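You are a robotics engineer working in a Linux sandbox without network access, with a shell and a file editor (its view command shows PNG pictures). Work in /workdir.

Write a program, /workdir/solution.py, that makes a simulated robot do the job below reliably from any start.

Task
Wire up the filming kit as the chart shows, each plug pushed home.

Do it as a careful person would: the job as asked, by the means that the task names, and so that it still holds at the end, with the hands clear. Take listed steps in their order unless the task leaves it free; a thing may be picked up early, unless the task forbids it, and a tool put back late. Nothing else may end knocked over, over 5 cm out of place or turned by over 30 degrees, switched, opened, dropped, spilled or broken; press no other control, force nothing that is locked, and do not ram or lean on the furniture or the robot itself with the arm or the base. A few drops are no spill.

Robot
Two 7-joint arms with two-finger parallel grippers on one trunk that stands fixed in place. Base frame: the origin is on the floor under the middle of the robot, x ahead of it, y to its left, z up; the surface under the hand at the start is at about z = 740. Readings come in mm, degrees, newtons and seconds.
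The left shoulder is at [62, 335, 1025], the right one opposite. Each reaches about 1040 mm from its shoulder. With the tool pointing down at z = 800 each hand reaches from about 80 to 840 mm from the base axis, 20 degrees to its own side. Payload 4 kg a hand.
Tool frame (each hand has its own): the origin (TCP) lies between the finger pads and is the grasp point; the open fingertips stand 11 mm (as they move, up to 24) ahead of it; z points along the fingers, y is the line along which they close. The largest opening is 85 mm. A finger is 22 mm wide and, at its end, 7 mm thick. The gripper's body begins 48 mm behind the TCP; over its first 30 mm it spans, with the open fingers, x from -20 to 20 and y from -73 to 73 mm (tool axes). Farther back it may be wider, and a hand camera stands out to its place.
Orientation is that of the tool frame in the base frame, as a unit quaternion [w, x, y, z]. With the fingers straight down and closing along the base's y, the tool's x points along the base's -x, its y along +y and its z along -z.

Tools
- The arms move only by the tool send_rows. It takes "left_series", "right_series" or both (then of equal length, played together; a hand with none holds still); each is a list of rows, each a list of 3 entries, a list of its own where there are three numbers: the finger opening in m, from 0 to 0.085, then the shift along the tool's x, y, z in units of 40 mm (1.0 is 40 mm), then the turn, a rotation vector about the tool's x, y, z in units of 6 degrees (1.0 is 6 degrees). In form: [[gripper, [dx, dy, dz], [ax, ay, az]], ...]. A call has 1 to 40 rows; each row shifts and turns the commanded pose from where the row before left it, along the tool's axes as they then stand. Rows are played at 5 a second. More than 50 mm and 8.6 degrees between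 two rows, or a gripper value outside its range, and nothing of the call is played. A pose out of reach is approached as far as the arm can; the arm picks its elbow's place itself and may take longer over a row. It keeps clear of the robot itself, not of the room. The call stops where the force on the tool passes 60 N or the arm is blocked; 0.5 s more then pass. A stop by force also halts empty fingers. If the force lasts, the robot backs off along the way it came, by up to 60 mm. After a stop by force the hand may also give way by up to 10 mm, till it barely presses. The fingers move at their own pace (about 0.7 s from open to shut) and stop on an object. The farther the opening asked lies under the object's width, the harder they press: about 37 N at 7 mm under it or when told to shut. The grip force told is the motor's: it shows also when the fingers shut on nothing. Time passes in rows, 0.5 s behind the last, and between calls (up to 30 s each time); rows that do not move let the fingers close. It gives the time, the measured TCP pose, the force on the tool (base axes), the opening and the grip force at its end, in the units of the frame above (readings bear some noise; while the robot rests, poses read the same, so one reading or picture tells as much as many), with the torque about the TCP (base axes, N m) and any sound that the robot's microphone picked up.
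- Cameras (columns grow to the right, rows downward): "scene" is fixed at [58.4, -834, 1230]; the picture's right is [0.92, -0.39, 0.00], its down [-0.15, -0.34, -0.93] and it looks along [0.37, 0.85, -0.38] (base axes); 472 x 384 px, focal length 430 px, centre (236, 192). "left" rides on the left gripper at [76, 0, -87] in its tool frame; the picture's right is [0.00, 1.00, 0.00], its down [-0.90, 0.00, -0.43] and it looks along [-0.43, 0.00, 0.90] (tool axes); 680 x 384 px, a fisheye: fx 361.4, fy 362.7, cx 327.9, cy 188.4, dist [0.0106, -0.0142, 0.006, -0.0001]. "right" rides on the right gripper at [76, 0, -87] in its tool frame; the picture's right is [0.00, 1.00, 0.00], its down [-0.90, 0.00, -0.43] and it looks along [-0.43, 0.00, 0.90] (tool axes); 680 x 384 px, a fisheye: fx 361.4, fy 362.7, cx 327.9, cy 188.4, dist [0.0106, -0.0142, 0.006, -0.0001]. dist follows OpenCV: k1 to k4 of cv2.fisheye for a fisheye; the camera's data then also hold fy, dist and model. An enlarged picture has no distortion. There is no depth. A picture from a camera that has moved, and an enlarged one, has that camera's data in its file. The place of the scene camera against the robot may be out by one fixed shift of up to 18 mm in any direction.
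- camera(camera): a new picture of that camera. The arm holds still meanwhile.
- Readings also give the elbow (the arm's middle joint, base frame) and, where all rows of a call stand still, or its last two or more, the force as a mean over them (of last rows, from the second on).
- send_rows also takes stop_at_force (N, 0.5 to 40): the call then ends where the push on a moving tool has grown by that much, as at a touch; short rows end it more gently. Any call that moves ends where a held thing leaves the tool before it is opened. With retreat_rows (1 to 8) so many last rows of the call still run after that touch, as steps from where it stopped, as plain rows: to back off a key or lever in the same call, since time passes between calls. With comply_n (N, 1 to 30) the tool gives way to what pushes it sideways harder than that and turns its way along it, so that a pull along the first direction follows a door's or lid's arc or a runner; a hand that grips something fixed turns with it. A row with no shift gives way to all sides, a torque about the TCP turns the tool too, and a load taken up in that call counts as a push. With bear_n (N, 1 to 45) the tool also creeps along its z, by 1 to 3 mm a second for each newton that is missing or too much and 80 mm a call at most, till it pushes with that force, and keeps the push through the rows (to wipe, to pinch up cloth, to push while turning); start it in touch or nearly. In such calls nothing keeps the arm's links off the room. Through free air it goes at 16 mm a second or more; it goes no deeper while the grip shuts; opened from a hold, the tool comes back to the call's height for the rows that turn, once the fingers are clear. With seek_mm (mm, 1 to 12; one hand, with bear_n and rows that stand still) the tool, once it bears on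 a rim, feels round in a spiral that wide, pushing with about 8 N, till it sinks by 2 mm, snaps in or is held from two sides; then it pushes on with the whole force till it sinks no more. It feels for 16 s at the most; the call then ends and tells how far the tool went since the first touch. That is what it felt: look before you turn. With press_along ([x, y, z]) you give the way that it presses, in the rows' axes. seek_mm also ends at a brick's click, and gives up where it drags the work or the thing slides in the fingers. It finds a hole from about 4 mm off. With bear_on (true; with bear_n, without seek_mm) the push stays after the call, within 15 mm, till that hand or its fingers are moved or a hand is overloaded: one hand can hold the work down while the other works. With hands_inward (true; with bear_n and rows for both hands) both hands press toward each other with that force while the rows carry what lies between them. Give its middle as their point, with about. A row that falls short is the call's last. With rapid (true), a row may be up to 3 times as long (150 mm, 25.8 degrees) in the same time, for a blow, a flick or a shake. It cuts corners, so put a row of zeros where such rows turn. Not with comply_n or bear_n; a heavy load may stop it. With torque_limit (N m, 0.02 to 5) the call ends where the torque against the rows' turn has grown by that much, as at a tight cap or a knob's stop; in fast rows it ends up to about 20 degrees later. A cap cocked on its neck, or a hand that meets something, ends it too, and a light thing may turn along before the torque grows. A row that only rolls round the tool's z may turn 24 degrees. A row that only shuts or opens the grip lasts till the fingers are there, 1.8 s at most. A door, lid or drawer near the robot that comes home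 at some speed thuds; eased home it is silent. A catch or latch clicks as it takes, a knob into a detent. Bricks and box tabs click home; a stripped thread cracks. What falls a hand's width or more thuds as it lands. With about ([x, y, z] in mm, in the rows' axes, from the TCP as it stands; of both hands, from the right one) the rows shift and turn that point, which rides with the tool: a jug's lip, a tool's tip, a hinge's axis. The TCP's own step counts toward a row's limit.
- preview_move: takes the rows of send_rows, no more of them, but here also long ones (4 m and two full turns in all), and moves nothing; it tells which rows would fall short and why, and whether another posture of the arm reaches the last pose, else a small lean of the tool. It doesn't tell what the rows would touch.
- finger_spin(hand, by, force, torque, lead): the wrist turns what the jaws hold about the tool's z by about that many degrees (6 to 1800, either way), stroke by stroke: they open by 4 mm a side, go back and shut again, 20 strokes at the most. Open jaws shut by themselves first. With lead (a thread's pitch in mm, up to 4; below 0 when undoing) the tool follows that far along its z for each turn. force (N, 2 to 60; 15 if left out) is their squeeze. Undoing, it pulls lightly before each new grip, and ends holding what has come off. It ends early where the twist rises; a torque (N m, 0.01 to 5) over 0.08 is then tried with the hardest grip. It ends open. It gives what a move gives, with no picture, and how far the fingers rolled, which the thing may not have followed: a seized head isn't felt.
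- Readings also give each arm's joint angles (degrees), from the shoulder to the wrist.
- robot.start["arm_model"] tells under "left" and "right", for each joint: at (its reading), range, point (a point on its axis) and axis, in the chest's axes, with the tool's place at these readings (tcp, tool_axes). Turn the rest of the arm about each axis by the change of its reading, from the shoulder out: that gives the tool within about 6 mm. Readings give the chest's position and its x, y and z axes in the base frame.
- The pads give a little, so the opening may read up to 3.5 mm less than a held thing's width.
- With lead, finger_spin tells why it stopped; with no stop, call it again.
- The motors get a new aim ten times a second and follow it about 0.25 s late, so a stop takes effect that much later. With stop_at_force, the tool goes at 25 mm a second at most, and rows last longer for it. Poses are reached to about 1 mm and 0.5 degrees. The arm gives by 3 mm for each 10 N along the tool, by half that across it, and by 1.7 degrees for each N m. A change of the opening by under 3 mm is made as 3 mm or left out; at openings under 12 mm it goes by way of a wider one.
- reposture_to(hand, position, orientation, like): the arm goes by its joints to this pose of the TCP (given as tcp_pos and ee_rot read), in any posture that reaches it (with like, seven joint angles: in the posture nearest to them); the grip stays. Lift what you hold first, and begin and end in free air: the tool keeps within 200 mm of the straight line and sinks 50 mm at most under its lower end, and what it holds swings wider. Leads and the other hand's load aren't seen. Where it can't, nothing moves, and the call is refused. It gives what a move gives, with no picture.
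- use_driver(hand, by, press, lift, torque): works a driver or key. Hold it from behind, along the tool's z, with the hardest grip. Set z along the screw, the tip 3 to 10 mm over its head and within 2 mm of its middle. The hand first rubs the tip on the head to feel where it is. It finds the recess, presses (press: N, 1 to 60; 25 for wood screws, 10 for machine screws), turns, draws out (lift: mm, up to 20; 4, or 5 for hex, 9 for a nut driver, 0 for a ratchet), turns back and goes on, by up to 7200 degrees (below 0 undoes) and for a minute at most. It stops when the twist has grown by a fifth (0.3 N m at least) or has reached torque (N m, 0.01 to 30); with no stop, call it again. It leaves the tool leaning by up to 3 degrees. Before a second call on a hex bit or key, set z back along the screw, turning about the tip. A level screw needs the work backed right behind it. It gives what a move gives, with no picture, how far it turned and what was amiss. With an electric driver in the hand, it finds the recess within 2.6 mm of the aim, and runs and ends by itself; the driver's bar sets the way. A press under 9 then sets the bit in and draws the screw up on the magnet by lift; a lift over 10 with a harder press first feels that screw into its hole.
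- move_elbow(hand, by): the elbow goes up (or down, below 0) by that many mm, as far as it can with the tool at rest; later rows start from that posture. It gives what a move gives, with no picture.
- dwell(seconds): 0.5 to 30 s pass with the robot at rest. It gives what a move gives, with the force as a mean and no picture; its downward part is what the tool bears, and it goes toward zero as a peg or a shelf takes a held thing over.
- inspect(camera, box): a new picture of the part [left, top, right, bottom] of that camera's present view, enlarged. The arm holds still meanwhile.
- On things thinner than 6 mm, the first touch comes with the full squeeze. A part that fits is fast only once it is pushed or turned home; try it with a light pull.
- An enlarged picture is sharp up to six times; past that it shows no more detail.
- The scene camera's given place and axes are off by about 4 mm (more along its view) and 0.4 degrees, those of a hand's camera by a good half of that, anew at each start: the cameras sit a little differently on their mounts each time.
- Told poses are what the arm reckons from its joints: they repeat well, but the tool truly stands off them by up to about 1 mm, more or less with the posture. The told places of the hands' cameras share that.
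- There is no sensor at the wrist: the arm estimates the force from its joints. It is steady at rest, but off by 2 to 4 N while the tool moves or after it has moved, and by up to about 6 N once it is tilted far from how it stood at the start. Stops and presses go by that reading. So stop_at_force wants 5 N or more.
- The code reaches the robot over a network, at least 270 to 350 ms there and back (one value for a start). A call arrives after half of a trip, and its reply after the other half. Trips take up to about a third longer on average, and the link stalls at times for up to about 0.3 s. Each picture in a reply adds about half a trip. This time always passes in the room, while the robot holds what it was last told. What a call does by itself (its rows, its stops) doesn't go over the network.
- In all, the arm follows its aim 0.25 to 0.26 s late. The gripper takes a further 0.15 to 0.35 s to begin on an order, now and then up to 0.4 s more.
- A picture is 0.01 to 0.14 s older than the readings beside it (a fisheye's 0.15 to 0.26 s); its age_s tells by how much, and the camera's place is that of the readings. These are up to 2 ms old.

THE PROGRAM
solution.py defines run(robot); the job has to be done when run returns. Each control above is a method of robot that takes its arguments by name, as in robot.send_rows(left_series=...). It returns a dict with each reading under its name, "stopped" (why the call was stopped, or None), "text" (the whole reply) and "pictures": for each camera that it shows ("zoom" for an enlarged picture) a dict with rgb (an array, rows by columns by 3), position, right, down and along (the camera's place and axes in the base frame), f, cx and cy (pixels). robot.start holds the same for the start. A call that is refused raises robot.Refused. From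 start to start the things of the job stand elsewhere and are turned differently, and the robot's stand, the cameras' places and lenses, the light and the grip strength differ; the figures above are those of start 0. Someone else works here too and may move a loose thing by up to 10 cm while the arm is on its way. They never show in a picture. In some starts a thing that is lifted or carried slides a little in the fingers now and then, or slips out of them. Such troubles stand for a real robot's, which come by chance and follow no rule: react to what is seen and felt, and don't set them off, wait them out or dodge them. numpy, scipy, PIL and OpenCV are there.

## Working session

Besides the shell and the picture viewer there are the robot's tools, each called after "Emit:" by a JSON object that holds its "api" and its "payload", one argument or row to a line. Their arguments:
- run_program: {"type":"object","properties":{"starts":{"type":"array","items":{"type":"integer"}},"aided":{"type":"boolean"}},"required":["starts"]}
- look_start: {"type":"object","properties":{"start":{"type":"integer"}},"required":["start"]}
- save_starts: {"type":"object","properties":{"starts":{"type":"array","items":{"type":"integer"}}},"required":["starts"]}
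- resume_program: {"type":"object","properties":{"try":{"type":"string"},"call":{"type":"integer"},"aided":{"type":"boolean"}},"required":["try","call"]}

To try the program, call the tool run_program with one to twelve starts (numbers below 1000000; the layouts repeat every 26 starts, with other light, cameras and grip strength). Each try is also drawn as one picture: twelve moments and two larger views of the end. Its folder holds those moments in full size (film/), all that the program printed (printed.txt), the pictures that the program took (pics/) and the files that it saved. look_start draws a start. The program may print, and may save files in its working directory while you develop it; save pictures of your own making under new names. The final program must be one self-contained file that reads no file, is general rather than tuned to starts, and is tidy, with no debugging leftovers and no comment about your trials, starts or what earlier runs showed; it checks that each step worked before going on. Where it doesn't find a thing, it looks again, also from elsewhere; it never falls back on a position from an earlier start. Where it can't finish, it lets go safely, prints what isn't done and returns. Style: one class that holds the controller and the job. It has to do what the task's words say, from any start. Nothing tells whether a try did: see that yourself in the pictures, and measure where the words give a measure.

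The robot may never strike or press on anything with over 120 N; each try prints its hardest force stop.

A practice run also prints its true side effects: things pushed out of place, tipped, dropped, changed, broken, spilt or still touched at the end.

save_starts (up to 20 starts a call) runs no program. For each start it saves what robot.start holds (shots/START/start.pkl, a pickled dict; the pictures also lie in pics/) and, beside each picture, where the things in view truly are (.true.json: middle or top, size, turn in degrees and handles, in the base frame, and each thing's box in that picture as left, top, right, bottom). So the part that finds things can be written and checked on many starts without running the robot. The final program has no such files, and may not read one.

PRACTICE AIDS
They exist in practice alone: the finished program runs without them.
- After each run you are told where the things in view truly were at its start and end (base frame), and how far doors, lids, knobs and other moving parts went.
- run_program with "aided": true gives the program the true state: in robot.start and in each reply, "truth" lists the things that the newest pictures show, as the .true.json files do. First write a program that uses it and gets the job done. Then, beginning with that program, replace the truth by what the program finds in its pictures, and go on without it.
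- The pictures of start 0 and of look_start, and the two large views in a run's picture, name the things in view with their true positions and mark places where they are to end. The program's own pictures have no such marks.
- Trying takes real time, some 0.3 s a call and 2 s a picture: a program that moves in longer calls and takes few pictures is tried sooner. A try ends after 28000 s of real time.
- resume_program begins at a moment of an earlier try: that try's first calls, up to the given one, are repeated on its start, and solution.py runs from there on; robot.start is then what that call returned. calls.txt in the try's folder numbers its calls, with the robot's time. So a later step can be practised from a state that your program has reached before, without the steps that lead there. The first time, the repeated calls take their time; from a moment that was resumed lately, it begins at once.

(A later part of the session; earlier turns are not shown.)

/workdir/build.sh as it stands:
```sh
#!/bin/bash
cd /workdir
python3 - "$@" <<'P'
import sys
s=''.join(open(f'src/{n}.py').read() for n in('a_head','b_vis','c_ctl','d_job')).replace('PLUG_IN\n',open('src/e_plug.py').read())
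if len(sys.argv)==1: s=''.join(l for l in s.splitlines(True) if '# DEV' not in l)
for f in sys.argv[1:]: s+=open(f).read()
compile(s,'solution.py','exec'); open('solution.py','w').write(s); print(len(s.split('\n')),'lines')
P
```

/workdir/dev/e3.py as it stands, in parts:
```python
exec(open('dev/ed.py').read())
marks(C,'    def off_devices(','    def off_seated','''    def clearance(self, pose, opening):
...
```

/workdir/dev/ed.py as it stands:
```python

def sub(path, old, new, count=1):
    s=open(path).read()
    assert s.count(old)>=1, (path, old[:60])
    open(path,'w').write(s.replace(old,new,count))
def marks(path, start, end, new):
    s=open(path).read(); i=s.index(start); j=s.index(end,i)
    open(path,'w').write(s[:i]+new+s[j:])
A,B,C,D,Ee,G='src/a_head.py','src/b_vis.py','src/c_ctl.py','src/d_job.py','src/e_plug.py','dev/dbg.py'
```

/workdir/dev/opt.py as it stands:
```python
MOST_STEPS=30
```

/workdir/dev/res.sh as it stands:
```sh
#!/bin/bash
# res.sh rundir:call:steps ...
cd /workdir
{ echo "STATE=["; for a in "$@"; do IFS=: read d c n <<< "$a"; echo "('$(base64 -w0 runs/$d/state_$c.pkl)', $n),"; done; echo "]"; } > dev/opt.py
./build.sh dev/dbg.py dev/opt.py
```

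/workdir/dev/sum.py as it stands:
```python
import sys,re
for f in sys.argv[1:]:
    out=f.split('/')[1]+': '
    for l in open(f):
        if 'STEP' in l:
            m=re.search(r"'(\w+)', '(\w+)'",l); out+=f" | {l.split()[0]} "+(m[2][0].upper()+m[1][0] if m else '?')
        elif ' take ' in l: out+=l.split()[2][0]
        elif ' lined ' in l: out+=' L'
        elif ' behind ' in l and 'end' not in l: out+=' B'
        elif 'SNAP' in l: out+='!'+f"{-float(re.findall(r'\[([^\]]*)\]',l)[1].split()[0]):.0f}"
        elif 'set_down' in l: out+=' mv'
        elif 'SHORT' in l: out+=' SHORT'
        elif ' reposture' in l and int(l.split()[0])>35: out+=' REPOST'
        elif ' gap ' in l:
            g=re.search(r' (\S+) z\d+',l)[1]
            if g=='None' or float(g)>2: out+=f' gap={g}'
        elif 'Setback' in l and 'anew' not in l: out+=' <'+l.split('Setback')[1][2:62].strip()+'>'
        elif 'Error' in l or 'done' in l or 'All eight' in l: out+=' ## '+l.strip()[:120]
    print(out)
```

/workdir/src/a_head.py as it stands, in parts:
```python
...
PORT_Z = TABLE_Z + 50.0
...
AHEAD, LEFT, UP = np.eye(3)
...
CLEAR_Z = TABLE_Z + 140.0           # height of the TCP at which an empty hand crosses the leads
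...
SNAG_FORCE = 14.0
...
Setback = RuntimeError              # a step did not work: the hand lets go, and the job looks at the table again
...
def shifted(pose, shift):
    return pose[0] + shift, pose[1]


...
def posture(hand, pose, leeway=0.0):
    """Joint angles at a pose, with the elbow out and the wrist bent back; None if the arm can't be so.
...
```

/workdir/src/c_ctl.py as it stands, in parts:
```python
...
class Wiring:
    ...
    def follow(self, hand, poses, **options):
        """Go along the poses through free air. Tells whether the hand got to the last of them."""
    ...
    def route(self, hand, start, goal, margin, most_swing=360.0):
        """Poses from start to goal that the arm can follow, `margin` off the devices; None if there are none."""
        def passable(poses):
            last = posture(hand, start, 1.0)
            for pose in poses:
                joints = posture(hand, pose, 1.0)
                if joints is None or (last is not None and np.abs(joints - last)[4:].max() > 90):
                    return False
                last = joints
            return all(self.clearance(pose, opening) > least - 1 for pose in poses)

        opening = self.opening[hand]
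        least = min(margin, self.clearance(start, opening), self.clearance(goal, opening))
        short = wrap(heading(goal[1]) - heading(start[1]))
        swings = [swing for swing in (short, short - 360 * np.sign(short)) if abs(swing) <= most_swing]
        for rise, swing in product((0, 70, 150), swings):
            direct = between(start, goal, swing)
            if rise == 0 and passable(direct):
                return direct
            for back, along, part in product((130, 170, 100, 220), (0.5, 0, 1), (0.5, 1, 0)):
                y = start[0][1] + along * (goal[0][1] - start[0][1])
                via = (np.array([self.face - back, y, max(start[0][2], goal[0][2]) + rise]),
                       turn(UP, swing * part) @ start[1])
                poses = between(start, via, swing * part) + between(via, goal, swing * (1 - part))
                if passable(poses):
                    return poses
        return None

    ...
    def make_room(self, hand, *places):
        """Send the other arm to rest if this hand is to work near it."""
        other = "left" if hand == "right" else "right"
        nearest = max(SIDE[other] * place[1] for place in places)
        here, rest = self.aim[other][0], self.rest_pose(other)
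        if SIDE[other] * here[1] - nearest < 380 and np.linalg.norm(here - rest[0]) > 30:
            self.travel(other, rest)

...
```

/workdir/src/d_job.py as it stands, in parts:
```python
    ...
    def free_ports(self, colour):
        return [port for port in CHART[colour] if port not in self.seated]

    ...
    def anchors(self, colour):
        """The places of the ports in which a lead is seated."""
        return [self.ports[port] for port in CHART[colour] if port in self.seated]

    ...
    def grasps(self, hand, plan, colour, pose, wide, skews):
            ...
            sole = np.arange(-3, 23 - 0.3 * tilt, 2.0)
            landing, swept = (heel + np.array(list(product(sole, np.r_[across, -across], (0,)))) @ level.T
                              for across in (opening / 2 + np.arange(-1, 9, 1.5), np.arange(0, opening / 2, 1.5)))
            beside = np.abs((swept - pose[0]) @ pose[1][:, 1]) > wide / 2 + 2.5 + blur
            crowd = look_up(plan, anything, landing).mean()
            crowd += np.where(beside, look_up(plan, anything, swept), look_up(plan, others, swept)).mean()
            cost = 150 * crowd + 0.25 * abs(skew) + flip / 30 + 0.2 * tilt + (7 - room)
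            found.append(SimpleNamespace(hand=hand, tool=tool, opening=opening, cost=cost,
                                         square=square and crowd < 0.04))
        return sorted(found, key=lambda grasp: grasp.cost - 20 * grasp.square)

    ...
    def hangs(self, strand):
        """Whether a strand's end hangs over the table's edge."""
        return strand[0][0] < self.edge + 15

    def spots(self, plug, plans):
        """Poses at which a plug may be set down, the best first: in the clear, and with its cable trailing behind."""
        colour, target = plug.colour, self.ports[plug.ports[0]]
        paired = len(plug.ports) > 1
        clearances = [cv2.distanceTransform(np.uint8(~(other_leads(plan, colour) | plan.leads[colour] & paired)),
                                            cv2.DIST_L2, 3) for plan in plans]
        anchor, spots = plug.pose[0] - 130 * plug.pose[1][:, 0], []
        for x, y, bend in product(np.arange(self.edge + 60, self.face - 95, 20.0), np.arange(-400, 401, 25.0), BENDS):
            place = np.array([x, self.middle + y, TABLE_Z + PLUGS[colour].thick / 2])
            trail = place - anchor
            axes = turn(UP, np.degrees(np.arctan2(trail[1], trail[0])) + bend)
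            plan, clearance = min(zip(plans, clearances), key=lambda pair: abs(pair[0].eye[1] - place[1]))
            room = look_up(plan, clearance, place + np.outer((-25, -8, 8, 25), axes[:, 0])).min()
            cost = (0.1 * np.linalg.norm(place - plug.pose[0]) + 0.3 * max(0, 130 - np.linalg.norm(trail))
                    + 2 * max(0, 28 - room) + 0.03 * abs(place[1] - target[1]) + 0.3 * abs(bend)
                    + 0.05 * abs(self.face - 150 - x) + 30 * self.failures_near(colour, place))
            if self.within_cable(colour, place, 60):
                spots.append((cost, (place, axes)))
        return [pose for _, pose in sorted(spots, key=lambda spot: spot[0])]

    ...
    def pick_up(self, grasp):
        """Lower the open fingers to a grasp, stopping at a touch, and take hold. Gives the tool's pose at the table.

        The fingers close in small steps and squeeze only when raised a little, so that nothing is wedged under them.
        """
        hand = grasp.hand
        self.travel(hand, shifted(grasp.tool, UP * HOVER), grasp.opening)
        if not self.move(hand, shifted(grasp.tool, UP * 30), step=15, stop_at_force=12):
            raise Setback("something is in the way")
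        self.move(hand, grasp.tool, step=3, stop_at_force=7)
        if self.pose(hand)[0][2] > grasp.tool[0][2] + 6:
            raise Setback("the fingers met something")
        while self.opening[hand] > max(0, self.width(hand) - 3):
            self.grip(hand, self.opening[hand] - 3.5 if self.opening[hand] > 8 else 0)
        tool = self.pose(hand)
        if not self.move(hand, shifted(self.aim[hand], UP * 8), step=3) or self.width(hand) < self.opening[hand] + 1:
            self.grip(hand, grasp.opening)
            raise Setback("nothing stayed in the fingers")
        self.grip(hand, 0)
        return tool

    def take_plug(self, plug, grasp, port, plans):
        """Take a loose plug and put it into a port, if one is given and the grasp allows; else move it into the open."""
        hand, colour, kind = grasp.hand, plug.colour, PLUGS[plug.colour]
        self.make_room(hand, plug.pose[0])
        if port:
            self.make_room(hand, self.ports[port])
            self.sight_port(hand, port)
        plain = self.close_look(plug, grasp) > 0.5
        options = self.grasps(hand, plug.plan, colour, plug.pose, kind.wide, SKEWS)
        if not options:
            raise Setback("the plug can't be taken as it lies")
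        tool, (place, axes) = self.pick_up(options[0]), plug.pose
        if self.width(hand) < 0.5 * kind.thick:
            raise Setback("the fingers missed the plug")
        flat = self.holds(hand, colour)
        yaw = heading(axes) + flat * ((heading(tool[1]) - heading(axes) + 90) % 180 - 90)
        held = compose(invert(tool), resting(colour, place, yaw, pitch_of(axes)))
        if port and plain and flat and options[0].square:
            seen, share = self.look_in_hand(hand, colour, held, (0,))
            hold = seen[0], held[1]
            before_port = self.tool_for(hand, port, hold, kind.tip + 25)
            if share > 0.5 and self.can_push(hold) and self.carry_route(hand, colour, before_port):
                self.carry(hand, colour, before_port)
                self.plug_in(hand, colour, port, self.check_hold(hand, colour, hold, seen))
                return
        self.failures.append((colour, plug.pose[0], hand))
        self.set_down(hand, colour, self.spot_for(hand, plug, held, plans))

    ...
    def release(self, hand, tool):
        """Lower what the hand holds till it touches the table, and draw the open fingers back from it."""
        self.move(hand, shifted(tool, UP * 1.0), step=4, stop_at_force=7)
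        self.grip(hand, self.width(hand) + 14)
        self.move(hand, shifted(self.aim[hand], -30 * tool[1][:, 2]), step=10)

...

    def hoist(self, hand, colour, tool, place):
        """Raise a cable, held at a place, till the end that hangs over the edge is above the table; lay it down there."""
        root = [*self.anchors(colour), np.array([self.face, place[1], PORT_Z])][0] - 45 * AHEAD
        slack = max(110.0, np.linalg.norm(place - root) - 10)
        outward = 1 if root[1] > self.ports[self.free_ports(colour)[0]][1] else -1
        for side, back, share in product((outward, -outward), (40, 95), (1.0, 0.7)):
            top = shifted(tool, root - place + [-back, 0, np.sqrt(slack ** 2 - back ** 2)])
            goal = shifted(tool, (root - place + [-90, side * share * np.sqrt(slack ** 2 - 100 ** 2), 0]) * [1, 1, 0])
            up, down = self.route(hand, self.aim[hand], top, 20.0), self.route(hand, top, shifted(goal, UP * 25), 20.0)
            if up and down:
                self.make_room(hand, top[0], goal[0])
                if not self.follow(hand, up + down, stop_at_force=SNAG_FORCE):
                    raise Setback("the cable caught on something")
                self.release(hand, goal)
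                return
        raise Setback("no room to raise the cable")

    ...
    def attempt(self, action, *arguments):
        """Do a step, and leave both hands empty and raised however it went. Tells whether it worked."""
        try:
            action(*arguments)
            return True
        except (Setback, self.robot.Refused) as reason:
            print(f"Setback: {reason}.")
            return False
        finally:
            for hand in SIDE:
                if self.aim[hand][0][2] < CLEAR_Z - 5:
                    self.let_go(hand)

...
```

View /workdir/v/a.png

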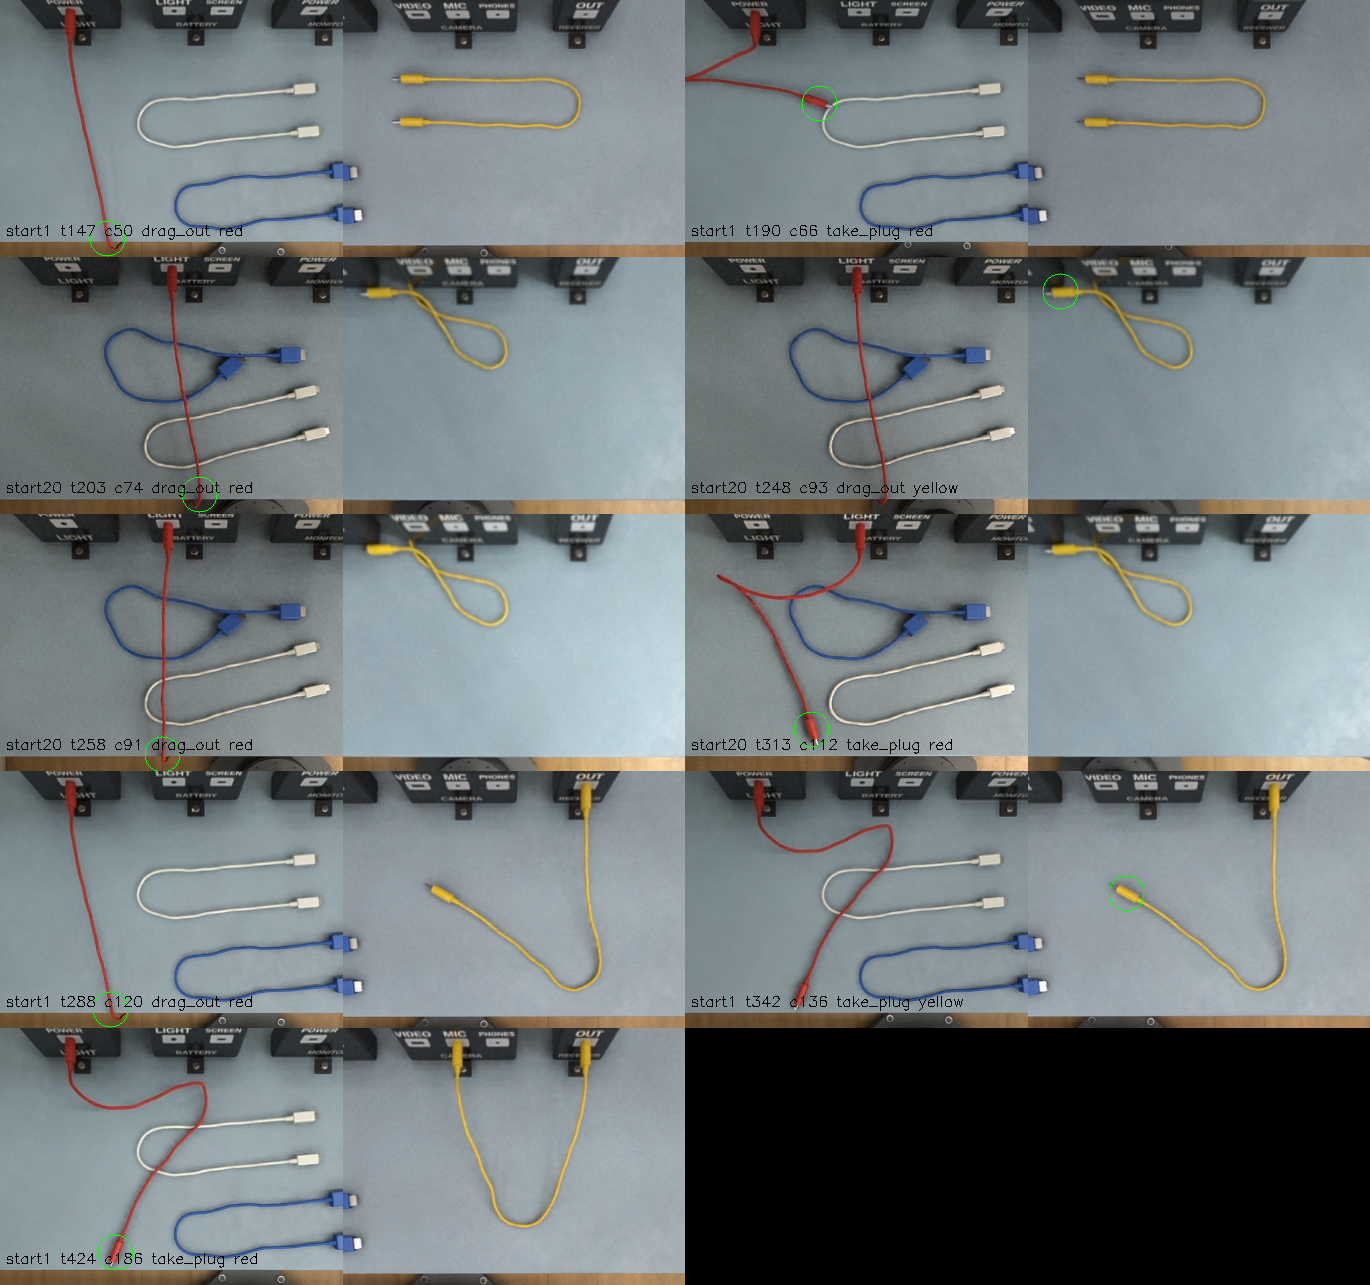

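```bash
cd /workdir; grep -h SHORT runs/020_start1/log.txt runs/017_start1/log.txt runs/017_start20/log.txt | sed 's/the force on the tool changed.*as far along as the/F/' | cut -c1-330; grep -n -A3 "hoist" runs/017_start1/log.txt runs/017_start20/log.txt | cut -c1-150 | grep -v SHORT
```

```text
183   SHORT left [515.7 579.8 790.3] 5 [ 563.7  393.7 1010.9] 5 [ -39.   44.  -67.   72. -140.  -88.  -27.] stopped in row 10 (left hand): F tool got [2.5, 0.2, -9.2] 47 clock: 183.4 left_tcp_pos: [563.7, 393.7, 1010.9] left_ee_rot: [-0.007, -0.043, 0.999, -0.001] left_ft_force: [2.5, 0.2, -9.2] left_wrist_torque: [-0.02, 0.3, 0
179   SHORT left [501.2 592.8 796.4] 14 [488.4 353.6 932. ] 14 [ -54.   36.  -80.  118. -118.  -54.  -71.] stopped in row 6 (left hand): F tool got [5.4, 2.9, -6.8] 42 clock: 179.3 left_tcp_pos: [488.4, 353.6, 932.0] left_ee_rot: [0.167, -0.118, 0.979, 0.019] left_ft_force: [5.4, 2.9, -6.8] left_wrist_torque: [-0.08, 0.18, 0.02]
186   SHORT left [ 482.8  290.4 1090. ] 0 [ 479.8  288.  1092.4] 0 [ -39.   38.  -87.   79. -141.  -97.  -42.] None [1.5, 0.6, -1.6] 54 clock: 186.2 left_tcp_pos: [479.8, 288.0, 1092.4] left_ee_rot: [0.001, 0.003, 1.0, 0.001] left_ft_force: [1.5, 0.6, -1.6] left_wrist_torque: [-0.02, 0.22, -0.05] left_width: 84.8 left_gripper_fo
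325   SHORT left [501.2 532.8 796.1] -170 [494.5 345.8 974.7] -170 [ -36.   59.  -82.   72. -137. -106.  132.] stopped in row 8 (left hand): F tool got [4.8, 3.0, -6.7] 67 clock: 324.9 left_tcp_pos: [494.5, 345.8, 974.7] left_ee_rot: [0.015, 0.981, 0.087, -0.175] left_ft_force: [4.8, 3.0, -6.7] left_wrist_torque: [-0.08, 0.17, 0
335   SHORT left [ 516.4  296.3 1090. ] 0 [ 513.   294.8 1092.6] 0 [ -24.   25.  -47.   73. -162.  -88.  -20.] None [0.5, 0.2, 0.1] 24 clock: 335.4 left_tcp_pos: [513.0, 294.8, 1092.6] left_ee_rot: [0.003, 0.003, 1.0, 0.0] left_ft_force: [0.5, 0.2, 0.1] left_wrist_torque: [0.02, 0.18, 0.04] left_width: 85.2 left_gripper_force: 0
618   SHORT left [531.2  18.2 768.8] 0 [530.7  16.8 780.9] 0 [  27.   47.  -21.   99. -123.  -33.  -88.] stopped in row 2 (left hand): F tool got [0.7, -0.3, -0.3] 16 clock: 618.4 left_tcp_pos: [530.7, 16.8, 780.9] left_ee_rot: [0.173, 0.004, 0.985, -0.001] left_ft_force: [0.7, -0.3, -0.3] left_wrist_torque: [0.13, 0.29, 0.0] le
241   SHORT left [400.1  65.5 796.2] -169 [388.4 292.2 945.7] -169 [ -40.   66. -100.   98. -135. -101.  105.] stopped in row 7 (left hand): F tool got [3.5, -0.1, -8.4] 81 clock: 240.7 left_tcp_pos: [388.4, 292.2, 945.7] left_ee_rot: [0.018, 0.98, 0.097, -0.174] left_ft_force: [3.5, -0.1, -8.4] left_wrist_torque: [-0.15, -0.1, 
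249   SHORT left [ 402.3  207.5 1090. ] 0 [ 399.1  206.6 1092.5] 0 [ -31.   15.  -66.   90. -166.  -84.  -36.] None [-0.9, 1.4, -1.6] 19 clock: 248.8 left_tcp_pos: [399.1, 206.6, 1092.5] left_ee_rot: [0.003, -0.002, 1.0, 0.002] left_ft_force: [-0.9, 1.4, -1.6] left_wrist_torque: [-0.19, -0.08, -0.06] left_width: 85.2 left_grippe
301   SHORT left [400.1  65.5 795.7] 167 [398.9 309.  984.6] 168 [ -27.   58.  -77.   79. -146. -116.  141.] stopped in row 8 (left hand): F tool got [1.0, -1.5, -5.7] 62 clock: 300.9 left_tcp_pos: [398.9, 309.0, 984.6] left_ee_rot: [-0.035, 0.94, -0.103, -0.323] left_ft_force: [1.0, -1.5, -5.7] left_wrist_torque: [0.09, -0.06, 
runs/017_start1/log.txt:28:171   hoist
runs/017_start1/log.txt-30-179 Setback: the cable caught on something.
runs/017_start1/log.txt-31-179 Setback: it has to be tried anew.
--
runs/017_start1/log.txt:62:314   hoist
runs/017_start1/log.txt-63-314   no route left [ 511.2  342.8 1016.1] -170 [501.2 592.8 796.1] -170
runs/017_start1/log.txt-65-325 Setback: the cable caught on something.
--
runs/017_start20/log.txt:32:229   hoist
runs/017_start20/log.txt-34-241 Setback: the cable caught on something.
runs/017_start20/log.txt-35-241 Setback: it has to be tried anew.
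--
runs/017_start20/log.txt:41:287   hoist
runs/017_start20/log.txt-43-301 Setback: the cable caught on something.
runs/017_start20/log.txt-44-301 Setback: it has to be tried anew.
```

```bash
cd /workdir; python3 dev/plans.py 017_start22:1070:1500; awk '$1>=1248' runs/017_start22/log.txt | grep -v push | cut -c1-170
```

```text
10
1248 STEP z96 c551 (251, 'drag_out', 'blue', array([547., -78., 746.]), None) edge 251.5
1248   strand 108 [547. -78.] [374.7  63.9] [553.8  14. ]
1258 Setback: the cable is not where it was seen.
1260 Setback: it has to be tried anew.
1268 STEP z99 c559 (326, 'drag_out', 'blue', array([548., -79., 746.]), None) edge 252.0
1268   strand 115 [548. -79.] [362.9  23.3] [556.  -46.5]
1294   down w 1.9 yaw -5 open 18 cost 6 sq False [ 0.5 -0.2  0.1]  [  16.   54.  -49.  111.  -97.  -54. -121.] 38
1294   set_down w 1.9 [445.8 -31.5 771. ] -5 -> [313.1  28.4 771.1] -5
1298   SHORT right [313.1  28.4 796.1] -5 [452.4 -34.  822. ] -5 [  13.   48.  -54.  109. -105.  -56. -113.] stopped in row 2 (right hand): the force on the tool changed 
1298 Setback: the carry ended early (stopped in row 2 (right hand): the force on the tool changed by as much as was asked; the commanded pose now lies on the row's line, 
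1298   let_go [452.4 -34.  822. ] 1.9
1302 Setback: it has to be tried anew.
1309 STEP z102 c579 (392, 'take_plug', 'white', array([383. , 195. , 744.5]), 'left') edge 251.0
1309   take left head -90 score 0.97 MONITOR POWER
1317   port z103 [547.   39.8 790. ] [-2.3 -3.8  0. ]
1324   close z105 [382.8 191.3 744.5] [-93.4   0.    0. ] sh 0.73 T[381.9 193.3 744. ] -93 90
1343   down w 14.1 yaw -108 open 34 cost 26 sq False [-0.1  0.4 -0.1]  [ -41.   76.  -82.  122. -109.  -59.   34.] 76
1343   set_down w 14.1 [386.  201.9 771.4] -108 -> [409.6 141.9 767.5] -84
1366 STEP z107 c606 (391, 'take_plug', 'white', array([410. , 133. , 744.5]), 'left') edge 251.5
1366   take left head -82 score 0.96 MONITOR POWER
1370   port z107 [547.   39.8 790. ] [-2.3 -3.8  0. ]
1377   close z109 [410.7 131.  744.5] [-86.1   0.    0. ] sh 0.79 T[410.2 132.3 744. ] -85 90
1394   down w 14.1 yaw -86 open 28 cost 0 sq True [0.2 0.3 0.1]  [ -30.   66.  -72.  123. -102.  -43.   -0.] 62
1394   inhand z110 w 14.1 [ 0.2  0.8 24.6] d [-3.1  1.   0. ] [-0.3 -0.1 -0.1] sh 0.85 [411.3 134.5 748.7] T[411.1 132.3 749. ] -86 90
1406   inhand z111 w 14.1 [-1.1  0.5 25.1] d [ 1.5 -0.3 -0. ] [-0.2 -0.2 -0. ] sh 0.85 [502.9  39.6 790.6] T[504.8  40.  791. ] 0 90
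1412    lined [-9.8 -0.6 -0. ] [ 0.   0.7 -0.6]
1438   gap MONITOR POWER 1.08 z112 T[534.8  40.  791. ] 0 88
1448 STEP z114 c649 (380, 'drag_out', 'white', array([488. , 175. , 744.5]), None) edge 251.5
1448   strand 7 [488. 175.] [460.2 196.3] [447.6 204.4]
1448 Setback: the white cable can't be taken either.
1448 Setback: it has to be tried anew.
1453 STEP z116 c653 (407, 'drag_out', 'blue', array([553., -79., 746.]), None) edge 251.0
1453   strand 115 [553. -79.] [386.2  51.6] [555.6 -67.9]
1463 Setback: the cable is not where it was seen.
1465 Setback: it has to be tried anew.
1472 STEP z119 c661 (455, 'drag_out', 'white', array([488. , 175. , 744.5]), None) edge 252.0
1472   strand 103 [488. 175.] [326.7 112.7] [553.9  10.2]
1502   down w 2.7 yaw -174 open 31 cost 82 sq False [-0.6 -0.3  0. ]  [ -26.   78.  -82.  112. -119.  -78.   94.] 76
1502   set_down w 2.7 [348.2 201.1 770.9] -174 -> [295.8  51.2 771.1] -174
1532 Not done: no plug is home in CAMERA VIDEO, BATTERY SCREEN.
```

View /workdir/v/a.png

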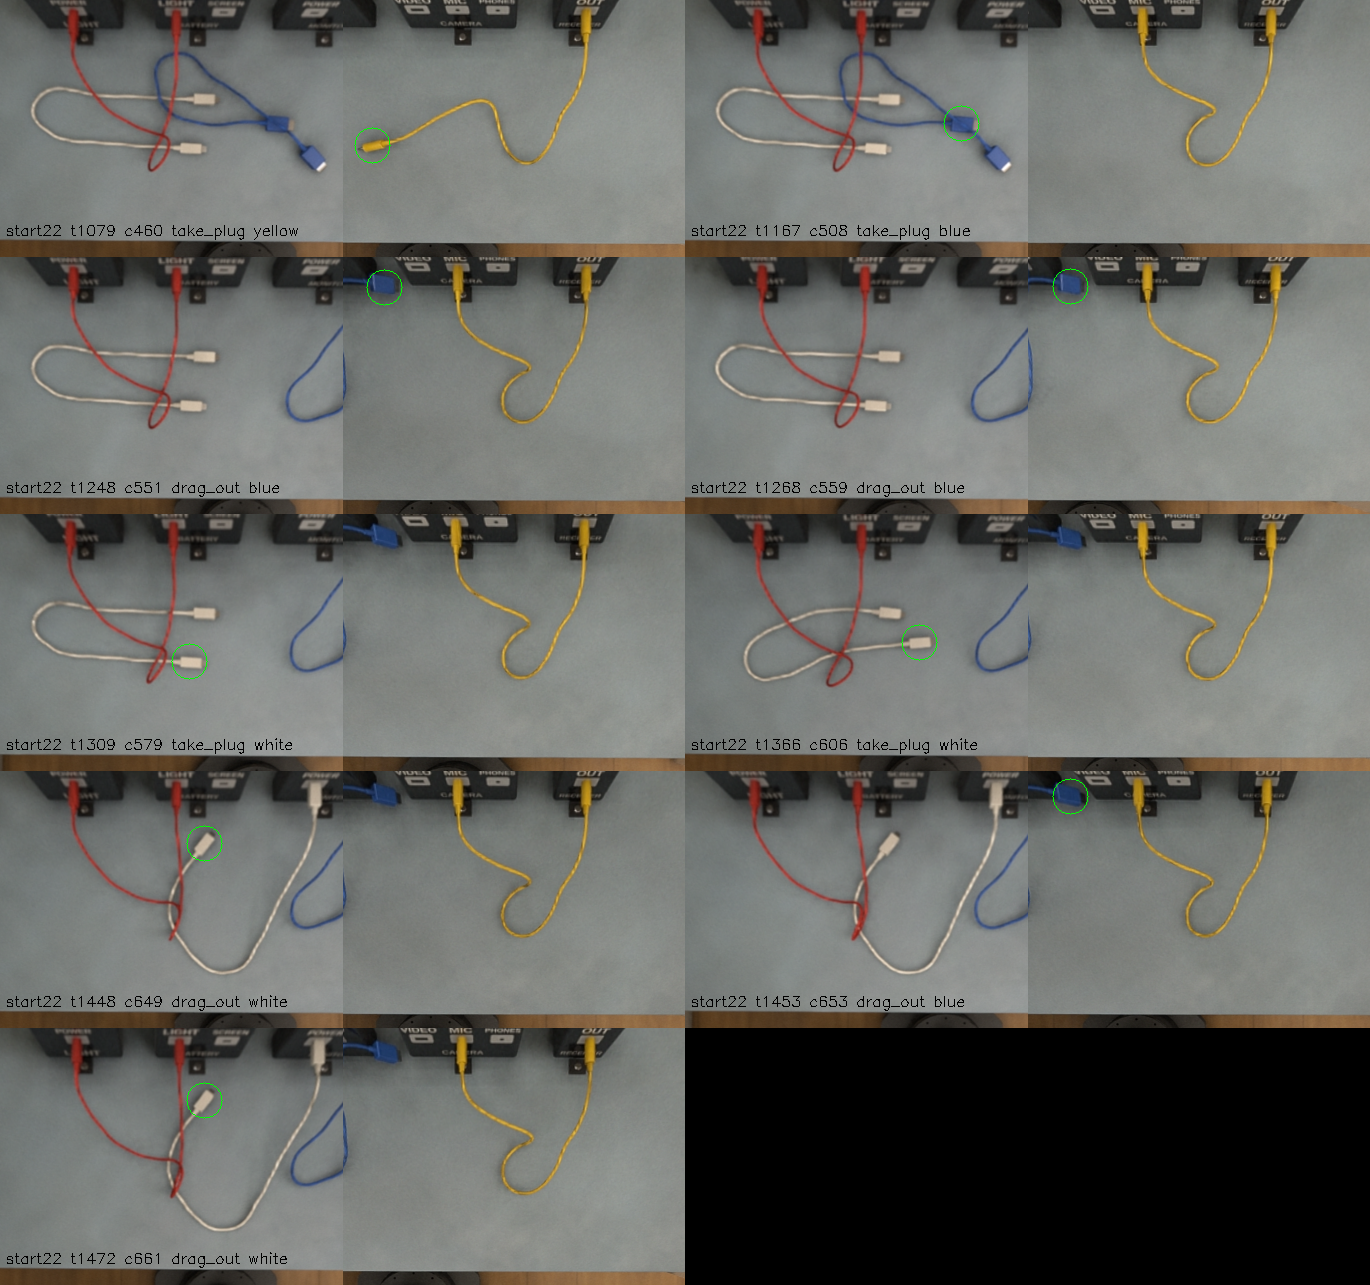

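```bash
cd /workdir; cp -r src src_022; cat > /tmp/e.py <<'E'
exec(open('dev/ed.py').read())
sub(D,"square=square and crowd < 0.04","square=square and crowd < 0.1")
sub(D,'''        """Poses at which a plug may be set down, the best first: in the clear, and with its cable trailing behind."""
        colour, target = plug.colour, self.ports[plug.ports[0]]
''','''        """Poses at which a plug may be set down, the best first: in the clear, and with its cable trailing behind.

        The more trouble its lead has given, the farther it is taken from where it lay.
        """
        colour, target = plug.colour, self.ports[plug.ports[0]]
        way = 130 * min(self.efforts.count(colour) - 1, 2)
''')
sub(D,"cost = (0.1 * np.linalg.norm(place - plug.pose[0]) + 0.3","cost = (0.1 * abs(np.linalg.norm(place - plug.pose[0]) - way) + 0.3")
marks(D,"        if not options:\n            raise Setback(f\"the {colour} cable can't be taken either\")","        hand = grasp.hand\n        self.failures.append((colour, stretch[0], hand))",
'''        for _, grasp, stretch, length in sorted(options, key=lambda option: option[0]):
            if not self.hangs(strand) or self.hoist_poses(grasp.hand, colour, grasp.tool, stretch[0]):
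                break
        else:
            raise Setback(f"the {colour} cable can't be taken either")
''')
marks(D,"    def hoist(self","PLUG_IN",'''    def hoist_poses(self, hand, colour, tool, place):
        """For a tool that holds a cable at a place: its pose high before the lead's port, and one on the table aside."""
        root = [*self.anchors(colour), np.array([self.face, place[1], PORT_Z])][0] - 45 * AHEAD
        slack = max(110.0, np.linalg.norm(place - root) - 35)
        outward = 1 if root[1] > self.ports[self.free_ports(colour)[0]][1] else -1
        for side, back, share in product((outward, -outward), (50, 95), (1.0, 0.7)):
            top = shifted(tool, root - place + [-back, 0, np.sqrt(slack ** 2 - back ** 2)])
            goal = shifted(tool, (root - place + [-90, side * share * np.sqrt(slack ** 2 - 100 ** 2), 0]) * [1, 1, 0])
            if self.route(hand, tool, top, 20.0) and self.route(hand, top, shifted(goal, UP * 25), 20.0):
                return top, goal
        return None

    def hoist(self, hand, colour, tool, place):
        """Raise a held cable till the end that hangs over the edge is on the table, or till it is taut; lay it down."""
        poses = self.hoist_poses(hand, colour, tool, place)
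        if not poses:
            raise Setback("no room to raise the cable")
        top, goal = poses
        self.make_room(hand, top[0], goal[0])
        for pose in (top, shifted(goal, UP * 25)):
            way = self.route(hand, self.aim[hand], pose, 20.0)
            arrived = way and self.follow(hand, way, stop_at_force=SNAG_FORCE)
        if not arrived:
            raise Setback("the cable caught on something")
        self.release(hand, goal)

''')
sub(D,"                if self.aim[hand][0][2] < CLEAR_Z - 5:","                if self.opening[hand] == 0 or self.aim[hand][0][2] < CLEAR_Z - 5:")
sub(D,"except (Setback, self.robot.Refused) as reason","except (Setback, ValueError, self.robot.Refused) as reason")
sub(C,'''        opening = self.opening[hand]
        least =''','''        if posture(hand, goal, 1.0) is None:
            return None
        opening = self.opening[hand]
        least =''')
E
python3 /tmp/e.py; python3 dev/st.py 022_start22 021_start20 020_start1; python3 dev/st.py 017_start22:551:649
```

```text
022_start22 77 1.9 (55, 'take_plug', ('red', array([ 368., -167.,  746.]), 'right'), None) head -105 -> [312. -94. 746.] -125 mid -19 port 343 0.3
022_start22 110 2.0 (74, 'take_plug', ('red', array([ 448., -167.,  746.]), 'left'), 'LIGHT POWER') 
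022_start22 135 2.0 (125, 'drag_out', ('red', array([ 408., -170.,  746.]), None), '') 
022_start22 156 1.9 (123, 'take_plug', ('red', array([ 406., -101.,  746.]), 'left'), 'LIGHT POWER') 
022_start22 184 2.2 (135, 'take_plug', ('yellow', array([350., -66., 746.]), 'right'), 'CAMERA MIC') 
022_start22 236 1.8 (28, 'take_plug', ('red', array([ 456., -117.,  746.]), 'left'), 'LIGHT POWER') 
022_start22 259 1.9 (113, 'take_plug', ('red', array([426., -95., 746.]), 'right'), None) head -75 -> [ 332. -119.  746.] -87 mid -19 port 343 1.8
021_start20 74 1.3 (28, 'drag_out', ('red', array([258., 227., 742.]), None), '') 
021_start20 93 1.2 (121, 'drag_out', ('yellow', array([542., -19., 746.]), None), '') 
020_start1 50 1.5 (28, 'drag_out', ('red', array([357., 356., 742.]), None), '') 
020_start1 66 1.5 (35, 'take_plug', ('red', array([547., 318., 746.]), 'left'), 'BATTERY LIGHT') 
017_start22 551 0.9 (251, 'drag_out', ('blue', array([547., -79., 746.]), None), '') 
017_start22 649 0.7 (380, 'drag_out', ('white', array([487., 175., 744.]), None), '') 
```

```bash
cd /workdir; dev/res.sh 017_start1:50:2 017_start20:74:2 017_start22:77:4 017_start22:551:4
```

```text
1416 lines
```

Emit:
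{"api": "resume_program", "payload": {
  "try": "017_start20",
  "call": 74,
  "aided": true
}}

```text
start 20: the program ran to its end; ended at 374 s after 72 calls; force stops 0; side effects: none; picture: runs/023_start20/film.png
truly, at the start (base frame, mm): red lead middle [344.0, -244.0, 743.0]; red plug middle [284.0, -119.0, 746.0], turned 13.0 degrees; red plug middle [342.0, -105.0, 746.0], turned 13.0 degrees; white lead middle [341.0, 205.0, 743.0]; white plug middle [343.0, 68.0, 744.0], turned -167.0 degrees; white plug middle [401.0, 82.0, 744.0], turned -167.0 degrees; blue lead middle [408.0, 325.0, 743.0]; blue plug middle [436.0, 190.0, 746.0], turned -155.0 degrees; blue plug middle [491.0, 214.0, 746.0], turned -155.0 degrees; yellow lead middle [509.0, -116.0, 743.0]; yellow plug middle [543.0, -19.0, 746.0], turned 3.0 degrees; yellow plug middle [602.0, -16.0, 746.0], turned 3.0 degrees
truly, at the end (base frame, mm): red lead middle [411.0, 317.0, 771.0]; red plug middle [535.0, 395.0, 790.0], turned -91.0 degrees; red plug middle [534.0, 265.0, 790.0], turned -90.0 degrees; white lead middle [350.0, 207.0, 743.0]; white plug middle [343.0, 68.0, 744.0], turned -167.0 degrees; white plug middle [401.0, 82.0, 744.0], turned -170.0 degrees; blue lead middle [439.0, 270.0, 746.0]; blue plug middle [435.0, 185.0, 746.0], turned -141.0 degrees; blue plug middle [433.0, 110.0, 748.0], turned 168.0 degrees; yellow lead middle [509.0, -116.0, 743.0]; yellow plug middle [543.0, -19.0, 746.0], turned 3.0 degrees
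374 Not done: no plug is home in CAMERA MIC, RECEIVER OUT, MONITOR VIDEO, CAMERA VIDEO, BATTERY SCREEN, MONITO
```

Emit:
{"api": "resume_program", "payload": {
  "try": "017_start22",
  "call": 77,
  "aided": true
}}

```text
start 22: the program ran to its end; ended at 441 s after 105 calls; force stops 0; side effects: none; picture: runs/024_start22/film.png
truly, at the start (base frame, mm): red lead middle [441.0, -336.0, 743.0]; red plug middle [394.0, -206.0, 746.0], turned 7.0 degrees; red plug middle [453.0, -198.0, 746.0], turned 7.0 degrees; white lead middle [426.0, 311.0, 743.0]; white plug middle [391.0, 179.0, 744.0], turned 178.0 degrees; white plug middle [451.0, 177.0, 744.0], turned 178.0 degrees; blue lead middle [478.0, 187.0, 744.0]; blue plug middle [420.0, 69.0, 746.0], turned 155.0 degrees; blue plug middle [474.0, 45.0, 746.0], turned 155.0 degrees; yellow lead middle [364.0, -210.0, 745.0]; yellow plug middle [378.0, -72.0, 746.0], turned -16.0 degrees; yellow plug middle [435.0, -90.0, 746.0], turned -16.0 degrees
truly, at the end (base frame, mm): red lead middle [431.0, 80.0, 758.0]; red plug middle [407.0, -68.0, 747.0], turned -134.0 degrees; red plug middle [535.0, 215.0, 790.0], turned -90.0 degrees; white lead middle [426.0, 311.0, 743.0]; white plug middle [391.0, 179.0, 744.0], turned 178.0 degrees; white plug middle [451.0, 177.0, 744.0], turned 178.0 degrees; blue lead middle [448.0, 147.0, 747.0]; blue plug middle [417.0, 66.0, 746.0], turned 174.0 degrees; blue plug middle [373.0, 3.0, 748.0], turned 138.0 degrees; yellow lead middle [396.0, -191.0, 743.0]; yellow plug middle [360.0, -66.0, 746.0], turned 12.0 degrees; yellow plug middle [373.0, -53.0, 746.0], turned 19.0 degrees
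441 Not done: no plug is home in LIGHT POWER, CAMERA MIC, RECEIVER OUT, MONITOR VIDEO, CAMERA VIDEO, BATTERY S
```

Emit:
{"api": "resume_program", "payload": {
  "try": "017_start22",
  "call": 551,
  "aided": true
}}

```text
start 22: the program ran to its end; ended at 1398 s after 76 calls; force stops 0; side effects: none; picture: runs/025_start22/film.png
truly, at the start (base frame, mm): red lead middle [441.0, -336.0, 743.0]; red plug middle [394.0, -206.0, 746.0], turned 7.0 degrees; red plug middle [453.0, -198.0, 746.0], turned 7.0 degrees; white lead middle [426.0, 311.0, 743.0]; white plug middle [391.0, 179.0, 744.0], turned 178.0 degrees; white plug middle [451.0, 177.0, 744.0], turned 178.0 degrees; blue lead middle [478.0, 187.0, 744.0]; blue plug middle [420.0, 69.0, 746.0], turned 155.0 degrees; blue plug middle [474.0, 45.0, 746.0], turned 155.0 degrees; yellow lead middle [364.0, -210.0, 745.0]; yellow plug middle [378.0, -72.0, 746.0], turned -16.0 degrees; yellow plug middle [435.0, -90.0, 746.0], turned -16.0 degrees
truly, at the end (base frame, mm): red lead middle [418.0, 254.0, 773.0]; red plug middle [535.0, 345.0, 791.0], turned -89.0 degrees; red plug middle [535.0, 215.0, 790.0], turned -90.0 degrees; white lead middle [391.0, 136.0, 756.0]; white plug middle [533.0, 40.0, 791.0], turned -90.0 degrees; white plug middle [485.0, 176.0, 744.0], turned -129.0 degrees; blue lead middle [430.0, -5.0, 770.0]; blue plug middle [534.0, -30.0, 789.0], turned -90.0 degrees; blue plug middle [535.0, -77.0, 757.0], turned -161.0 degrees; yellow lead middle [433.0, -277.0, 781.0]; yellow plug middle [537.0, -190.0, 790.0], turned 90.0 degrees; yellow plug middle [537.0, -350.0, 790.0], turned -90.0 degrees
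1398 Not done: no plug is home in CAMERA VIDEO, BATTERY SCREEN.
```

```bash
cd /workdir; python3 dev/sum.py runs/02[345]*/log.txt; grep -v "push\|lined" runs/024_start22/log.txt | cut -c1-150;  grep -v "push\|lined" runs/025_start22/log.txt | sed 's/the force on the tool changed.*as far along as the/F/' | cut -c1-190; python3 dev/plans.py 023_start20 024_start22 025_start22
```

```text
023_start20:  | 203 Rd SHORT <the cable caught on something.> SHORT | 277 Rtl L!10 ## 374 Not done: no plug is home in CAMERA MIC, RECEIVER OUT, MONITOR VIDEO, CAMERA VIDEO, BATTERY SCREEN, MONITOR POWER.
024_start22:  | 205 Rtr mv | 284 Rtr mv | 339 Rd mv | 388 Rtr mv ## 441 Not done: no plug is home in LIGHT POWER, CAMERA MIC, RECEIVER OUT, MONITOR VIDEO, CAMERA VIDEO, BATTERY SCREEN, MON
025_start22:  | 1250 Bd mv | 1300 Bd <the blue cable can't be taken either.> | 1306 Wtl L!14 | 1391 Bd <the blue cable can't be taken either.> ## 1398 Not done: no plug is home in CAMERA VIDEO, BATTERY SCREEN.
197 resumed 197.0
205 STEP z16 c77 (55, 'take_plug', 'red', array([ 368., -167.,  746.]), 'right') edge 251.5
205   take right head -105 score 0.84 None
222   close z18 [ 376.1 -165.9  746. ] [-108.    0.    0.] sh 0.68 T[ 372. -165.  746.] -108 90
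261   down w 11.8 yaw -63 tilt 0 open 51 cost 31 sq False [ 0.3 -0.2 -0.2]  [  15.   36.  -17.  123. -155.  -24. -115.] 11
261   set_down w 11.8 [ 375.9 -166.1  773.3] -63 -> [ 451.8 -169.7  765.1] -75
284 STEP z20 c110 (104, 'take_plug', 'red', array([ 448., -167.,  746.]), 'right') edge 252.0
284   take right head -82 score 0.70 None
298   close z22 [ 453.1 -170.2  746. ] [-74.3   0.    0. ] sh 0.66 T[ 451. -172.  746.] -74 90
316   down w 11.8 yaw -74 tilt 0 open 26 cost 25 sq False [-0.1  0.3  0.7]  [ -10.   51.  -49.  109. -126.  -47. -144.] 37
316   set_down w 11.8 [ 452.6 -170.   773.1] -74 -> [ 411.8 -169.1  766. ] -68
339 STEP z24 c135 (128, 'drag_out', 'red', array([ 410., -168.,  746.]), None) edge 251.5
339   strand 99 [ 410. -168.] [484.6  51.8] [556.8 220.6]
365   down w 2.7 yaw 54 tilt 0 open 18 cost 1 sq False [ 0.1 -0.4  0.9]  [   1.   71.  -77.  102. -106.  -74.  -45.] 69
365   set_down w 2.7 [410.4 -36.2 773.4] 54 -> [366.6  23.8 765.7] 54
388 STEP z27 c156 (154, 'take_plug', 'red', array([396., -97., 746.]), 'right') edge 251.5
388   take right head -53 score 0.85 None
399   close z29 [394.3 -97.6 749.8] [-47.1  14.6   0. ] sh 0.90 T[391. -99. 750.] -46 76
418   down w 11.8 yaw -47 tilt 20 open 26 cost 22 sq False [0.5 0.3 0.3]  [  26.   47.  -38.  113. -117.  -54. -153.] 28
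418   set_down w 11.8 [386.5 -89.4 775.3] -47 -> [436.3   5.  767. ] 4
441 Not done: no plug is home in LIGHT POWER, CAMERA MIC, RECEIVER OUT, MONITOR VIDEO, CAMERA VIDEO, BATTERY SCREEN, MONITOR POWER.
1241 resumed 1243.0
1250 STEP z96 c551 (251, 'drag_out', 'blue', array([547., -72., 746.]), None) edge 251.5
1250   strand 115 [547. -72.] [359.1  25.7] [554.  -35.3]
1278   down w 2.3 yaw 160 tilt 0 open 18 cost 0 sq False [ 0.2 -0.2  0.1]  [   7.   59.  -60.  104. -118.  -57.   66.] 49
1278   set_down w 2.3 [395.1 -28.6 772.3] 160 -> [391.7 -28.5 764.9] 160
1300 STEP z99 c572 (318, 'drag_out', 'blue', array([541., -70., 746.]), None) edge 251.5
1300   strand 17 [541. -70.] [555.8 -64.2] [533.2 -92.6]
1300 Setback: the blue cable can't be taken either.
1300 Setback: it has to be tried anew.
1306 STEP z101 c576 (395, 'take_plug', 'white', array([391. , 176. , 744.5]), 'left') edge 251.5
1306   take left head -90 score 0.98 MONITOR POWER
1314   port z102 [547.1  39.8 790. ] [-2.1 -3.8  0. ]
1321   close z104 [392.6 175.  744.5] [-91.2   0.    0. ] sh 0.80 T[391.9 177.3 744. ] -92 90
1339   down w 14.1 yaw -91 tilt 20 open 28 cost 4 sq True [ 0.6  0.1 -0.1]  [ -37.   63.  -70.  126. -108.  -40.   14.] 58
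1339   inhand z105 w 14.1 [ 1.2  0.9 24. ] d [-4.2  1.5  0. ] [-0.2  1.5  0.1] sh 0.69 [393.6 179.3 752.2] T[393.  176.3 752. ] -91 90
1352   inhand z106 w 14.1 [-0.8  1.1 24.8] d [2.2 0.2 0.1] [-0.4 -0.9 -0.2] sh 0.87 [502.7  39.8 790.1] T[503.7  40.  791. ] -1 90
1381   gap MONITOR POWER 0.93 z107 T[534.8  40.  791. ] 0 86
1391 STEP z109 c621 (365, 'drag_out', 'blue', array([544., -69., 746.]), None) edge 251.5
1391   strand 16 [544. -69.] [536.2  -9.5] [556.9  15.3]
1391 Setback: the blue cable can't be taken either.
1391 Setback: it has to be tried anew.
1398 Not done: no plug is home in CAMERA VIDEO, BATTERY SCREEN.
10
```

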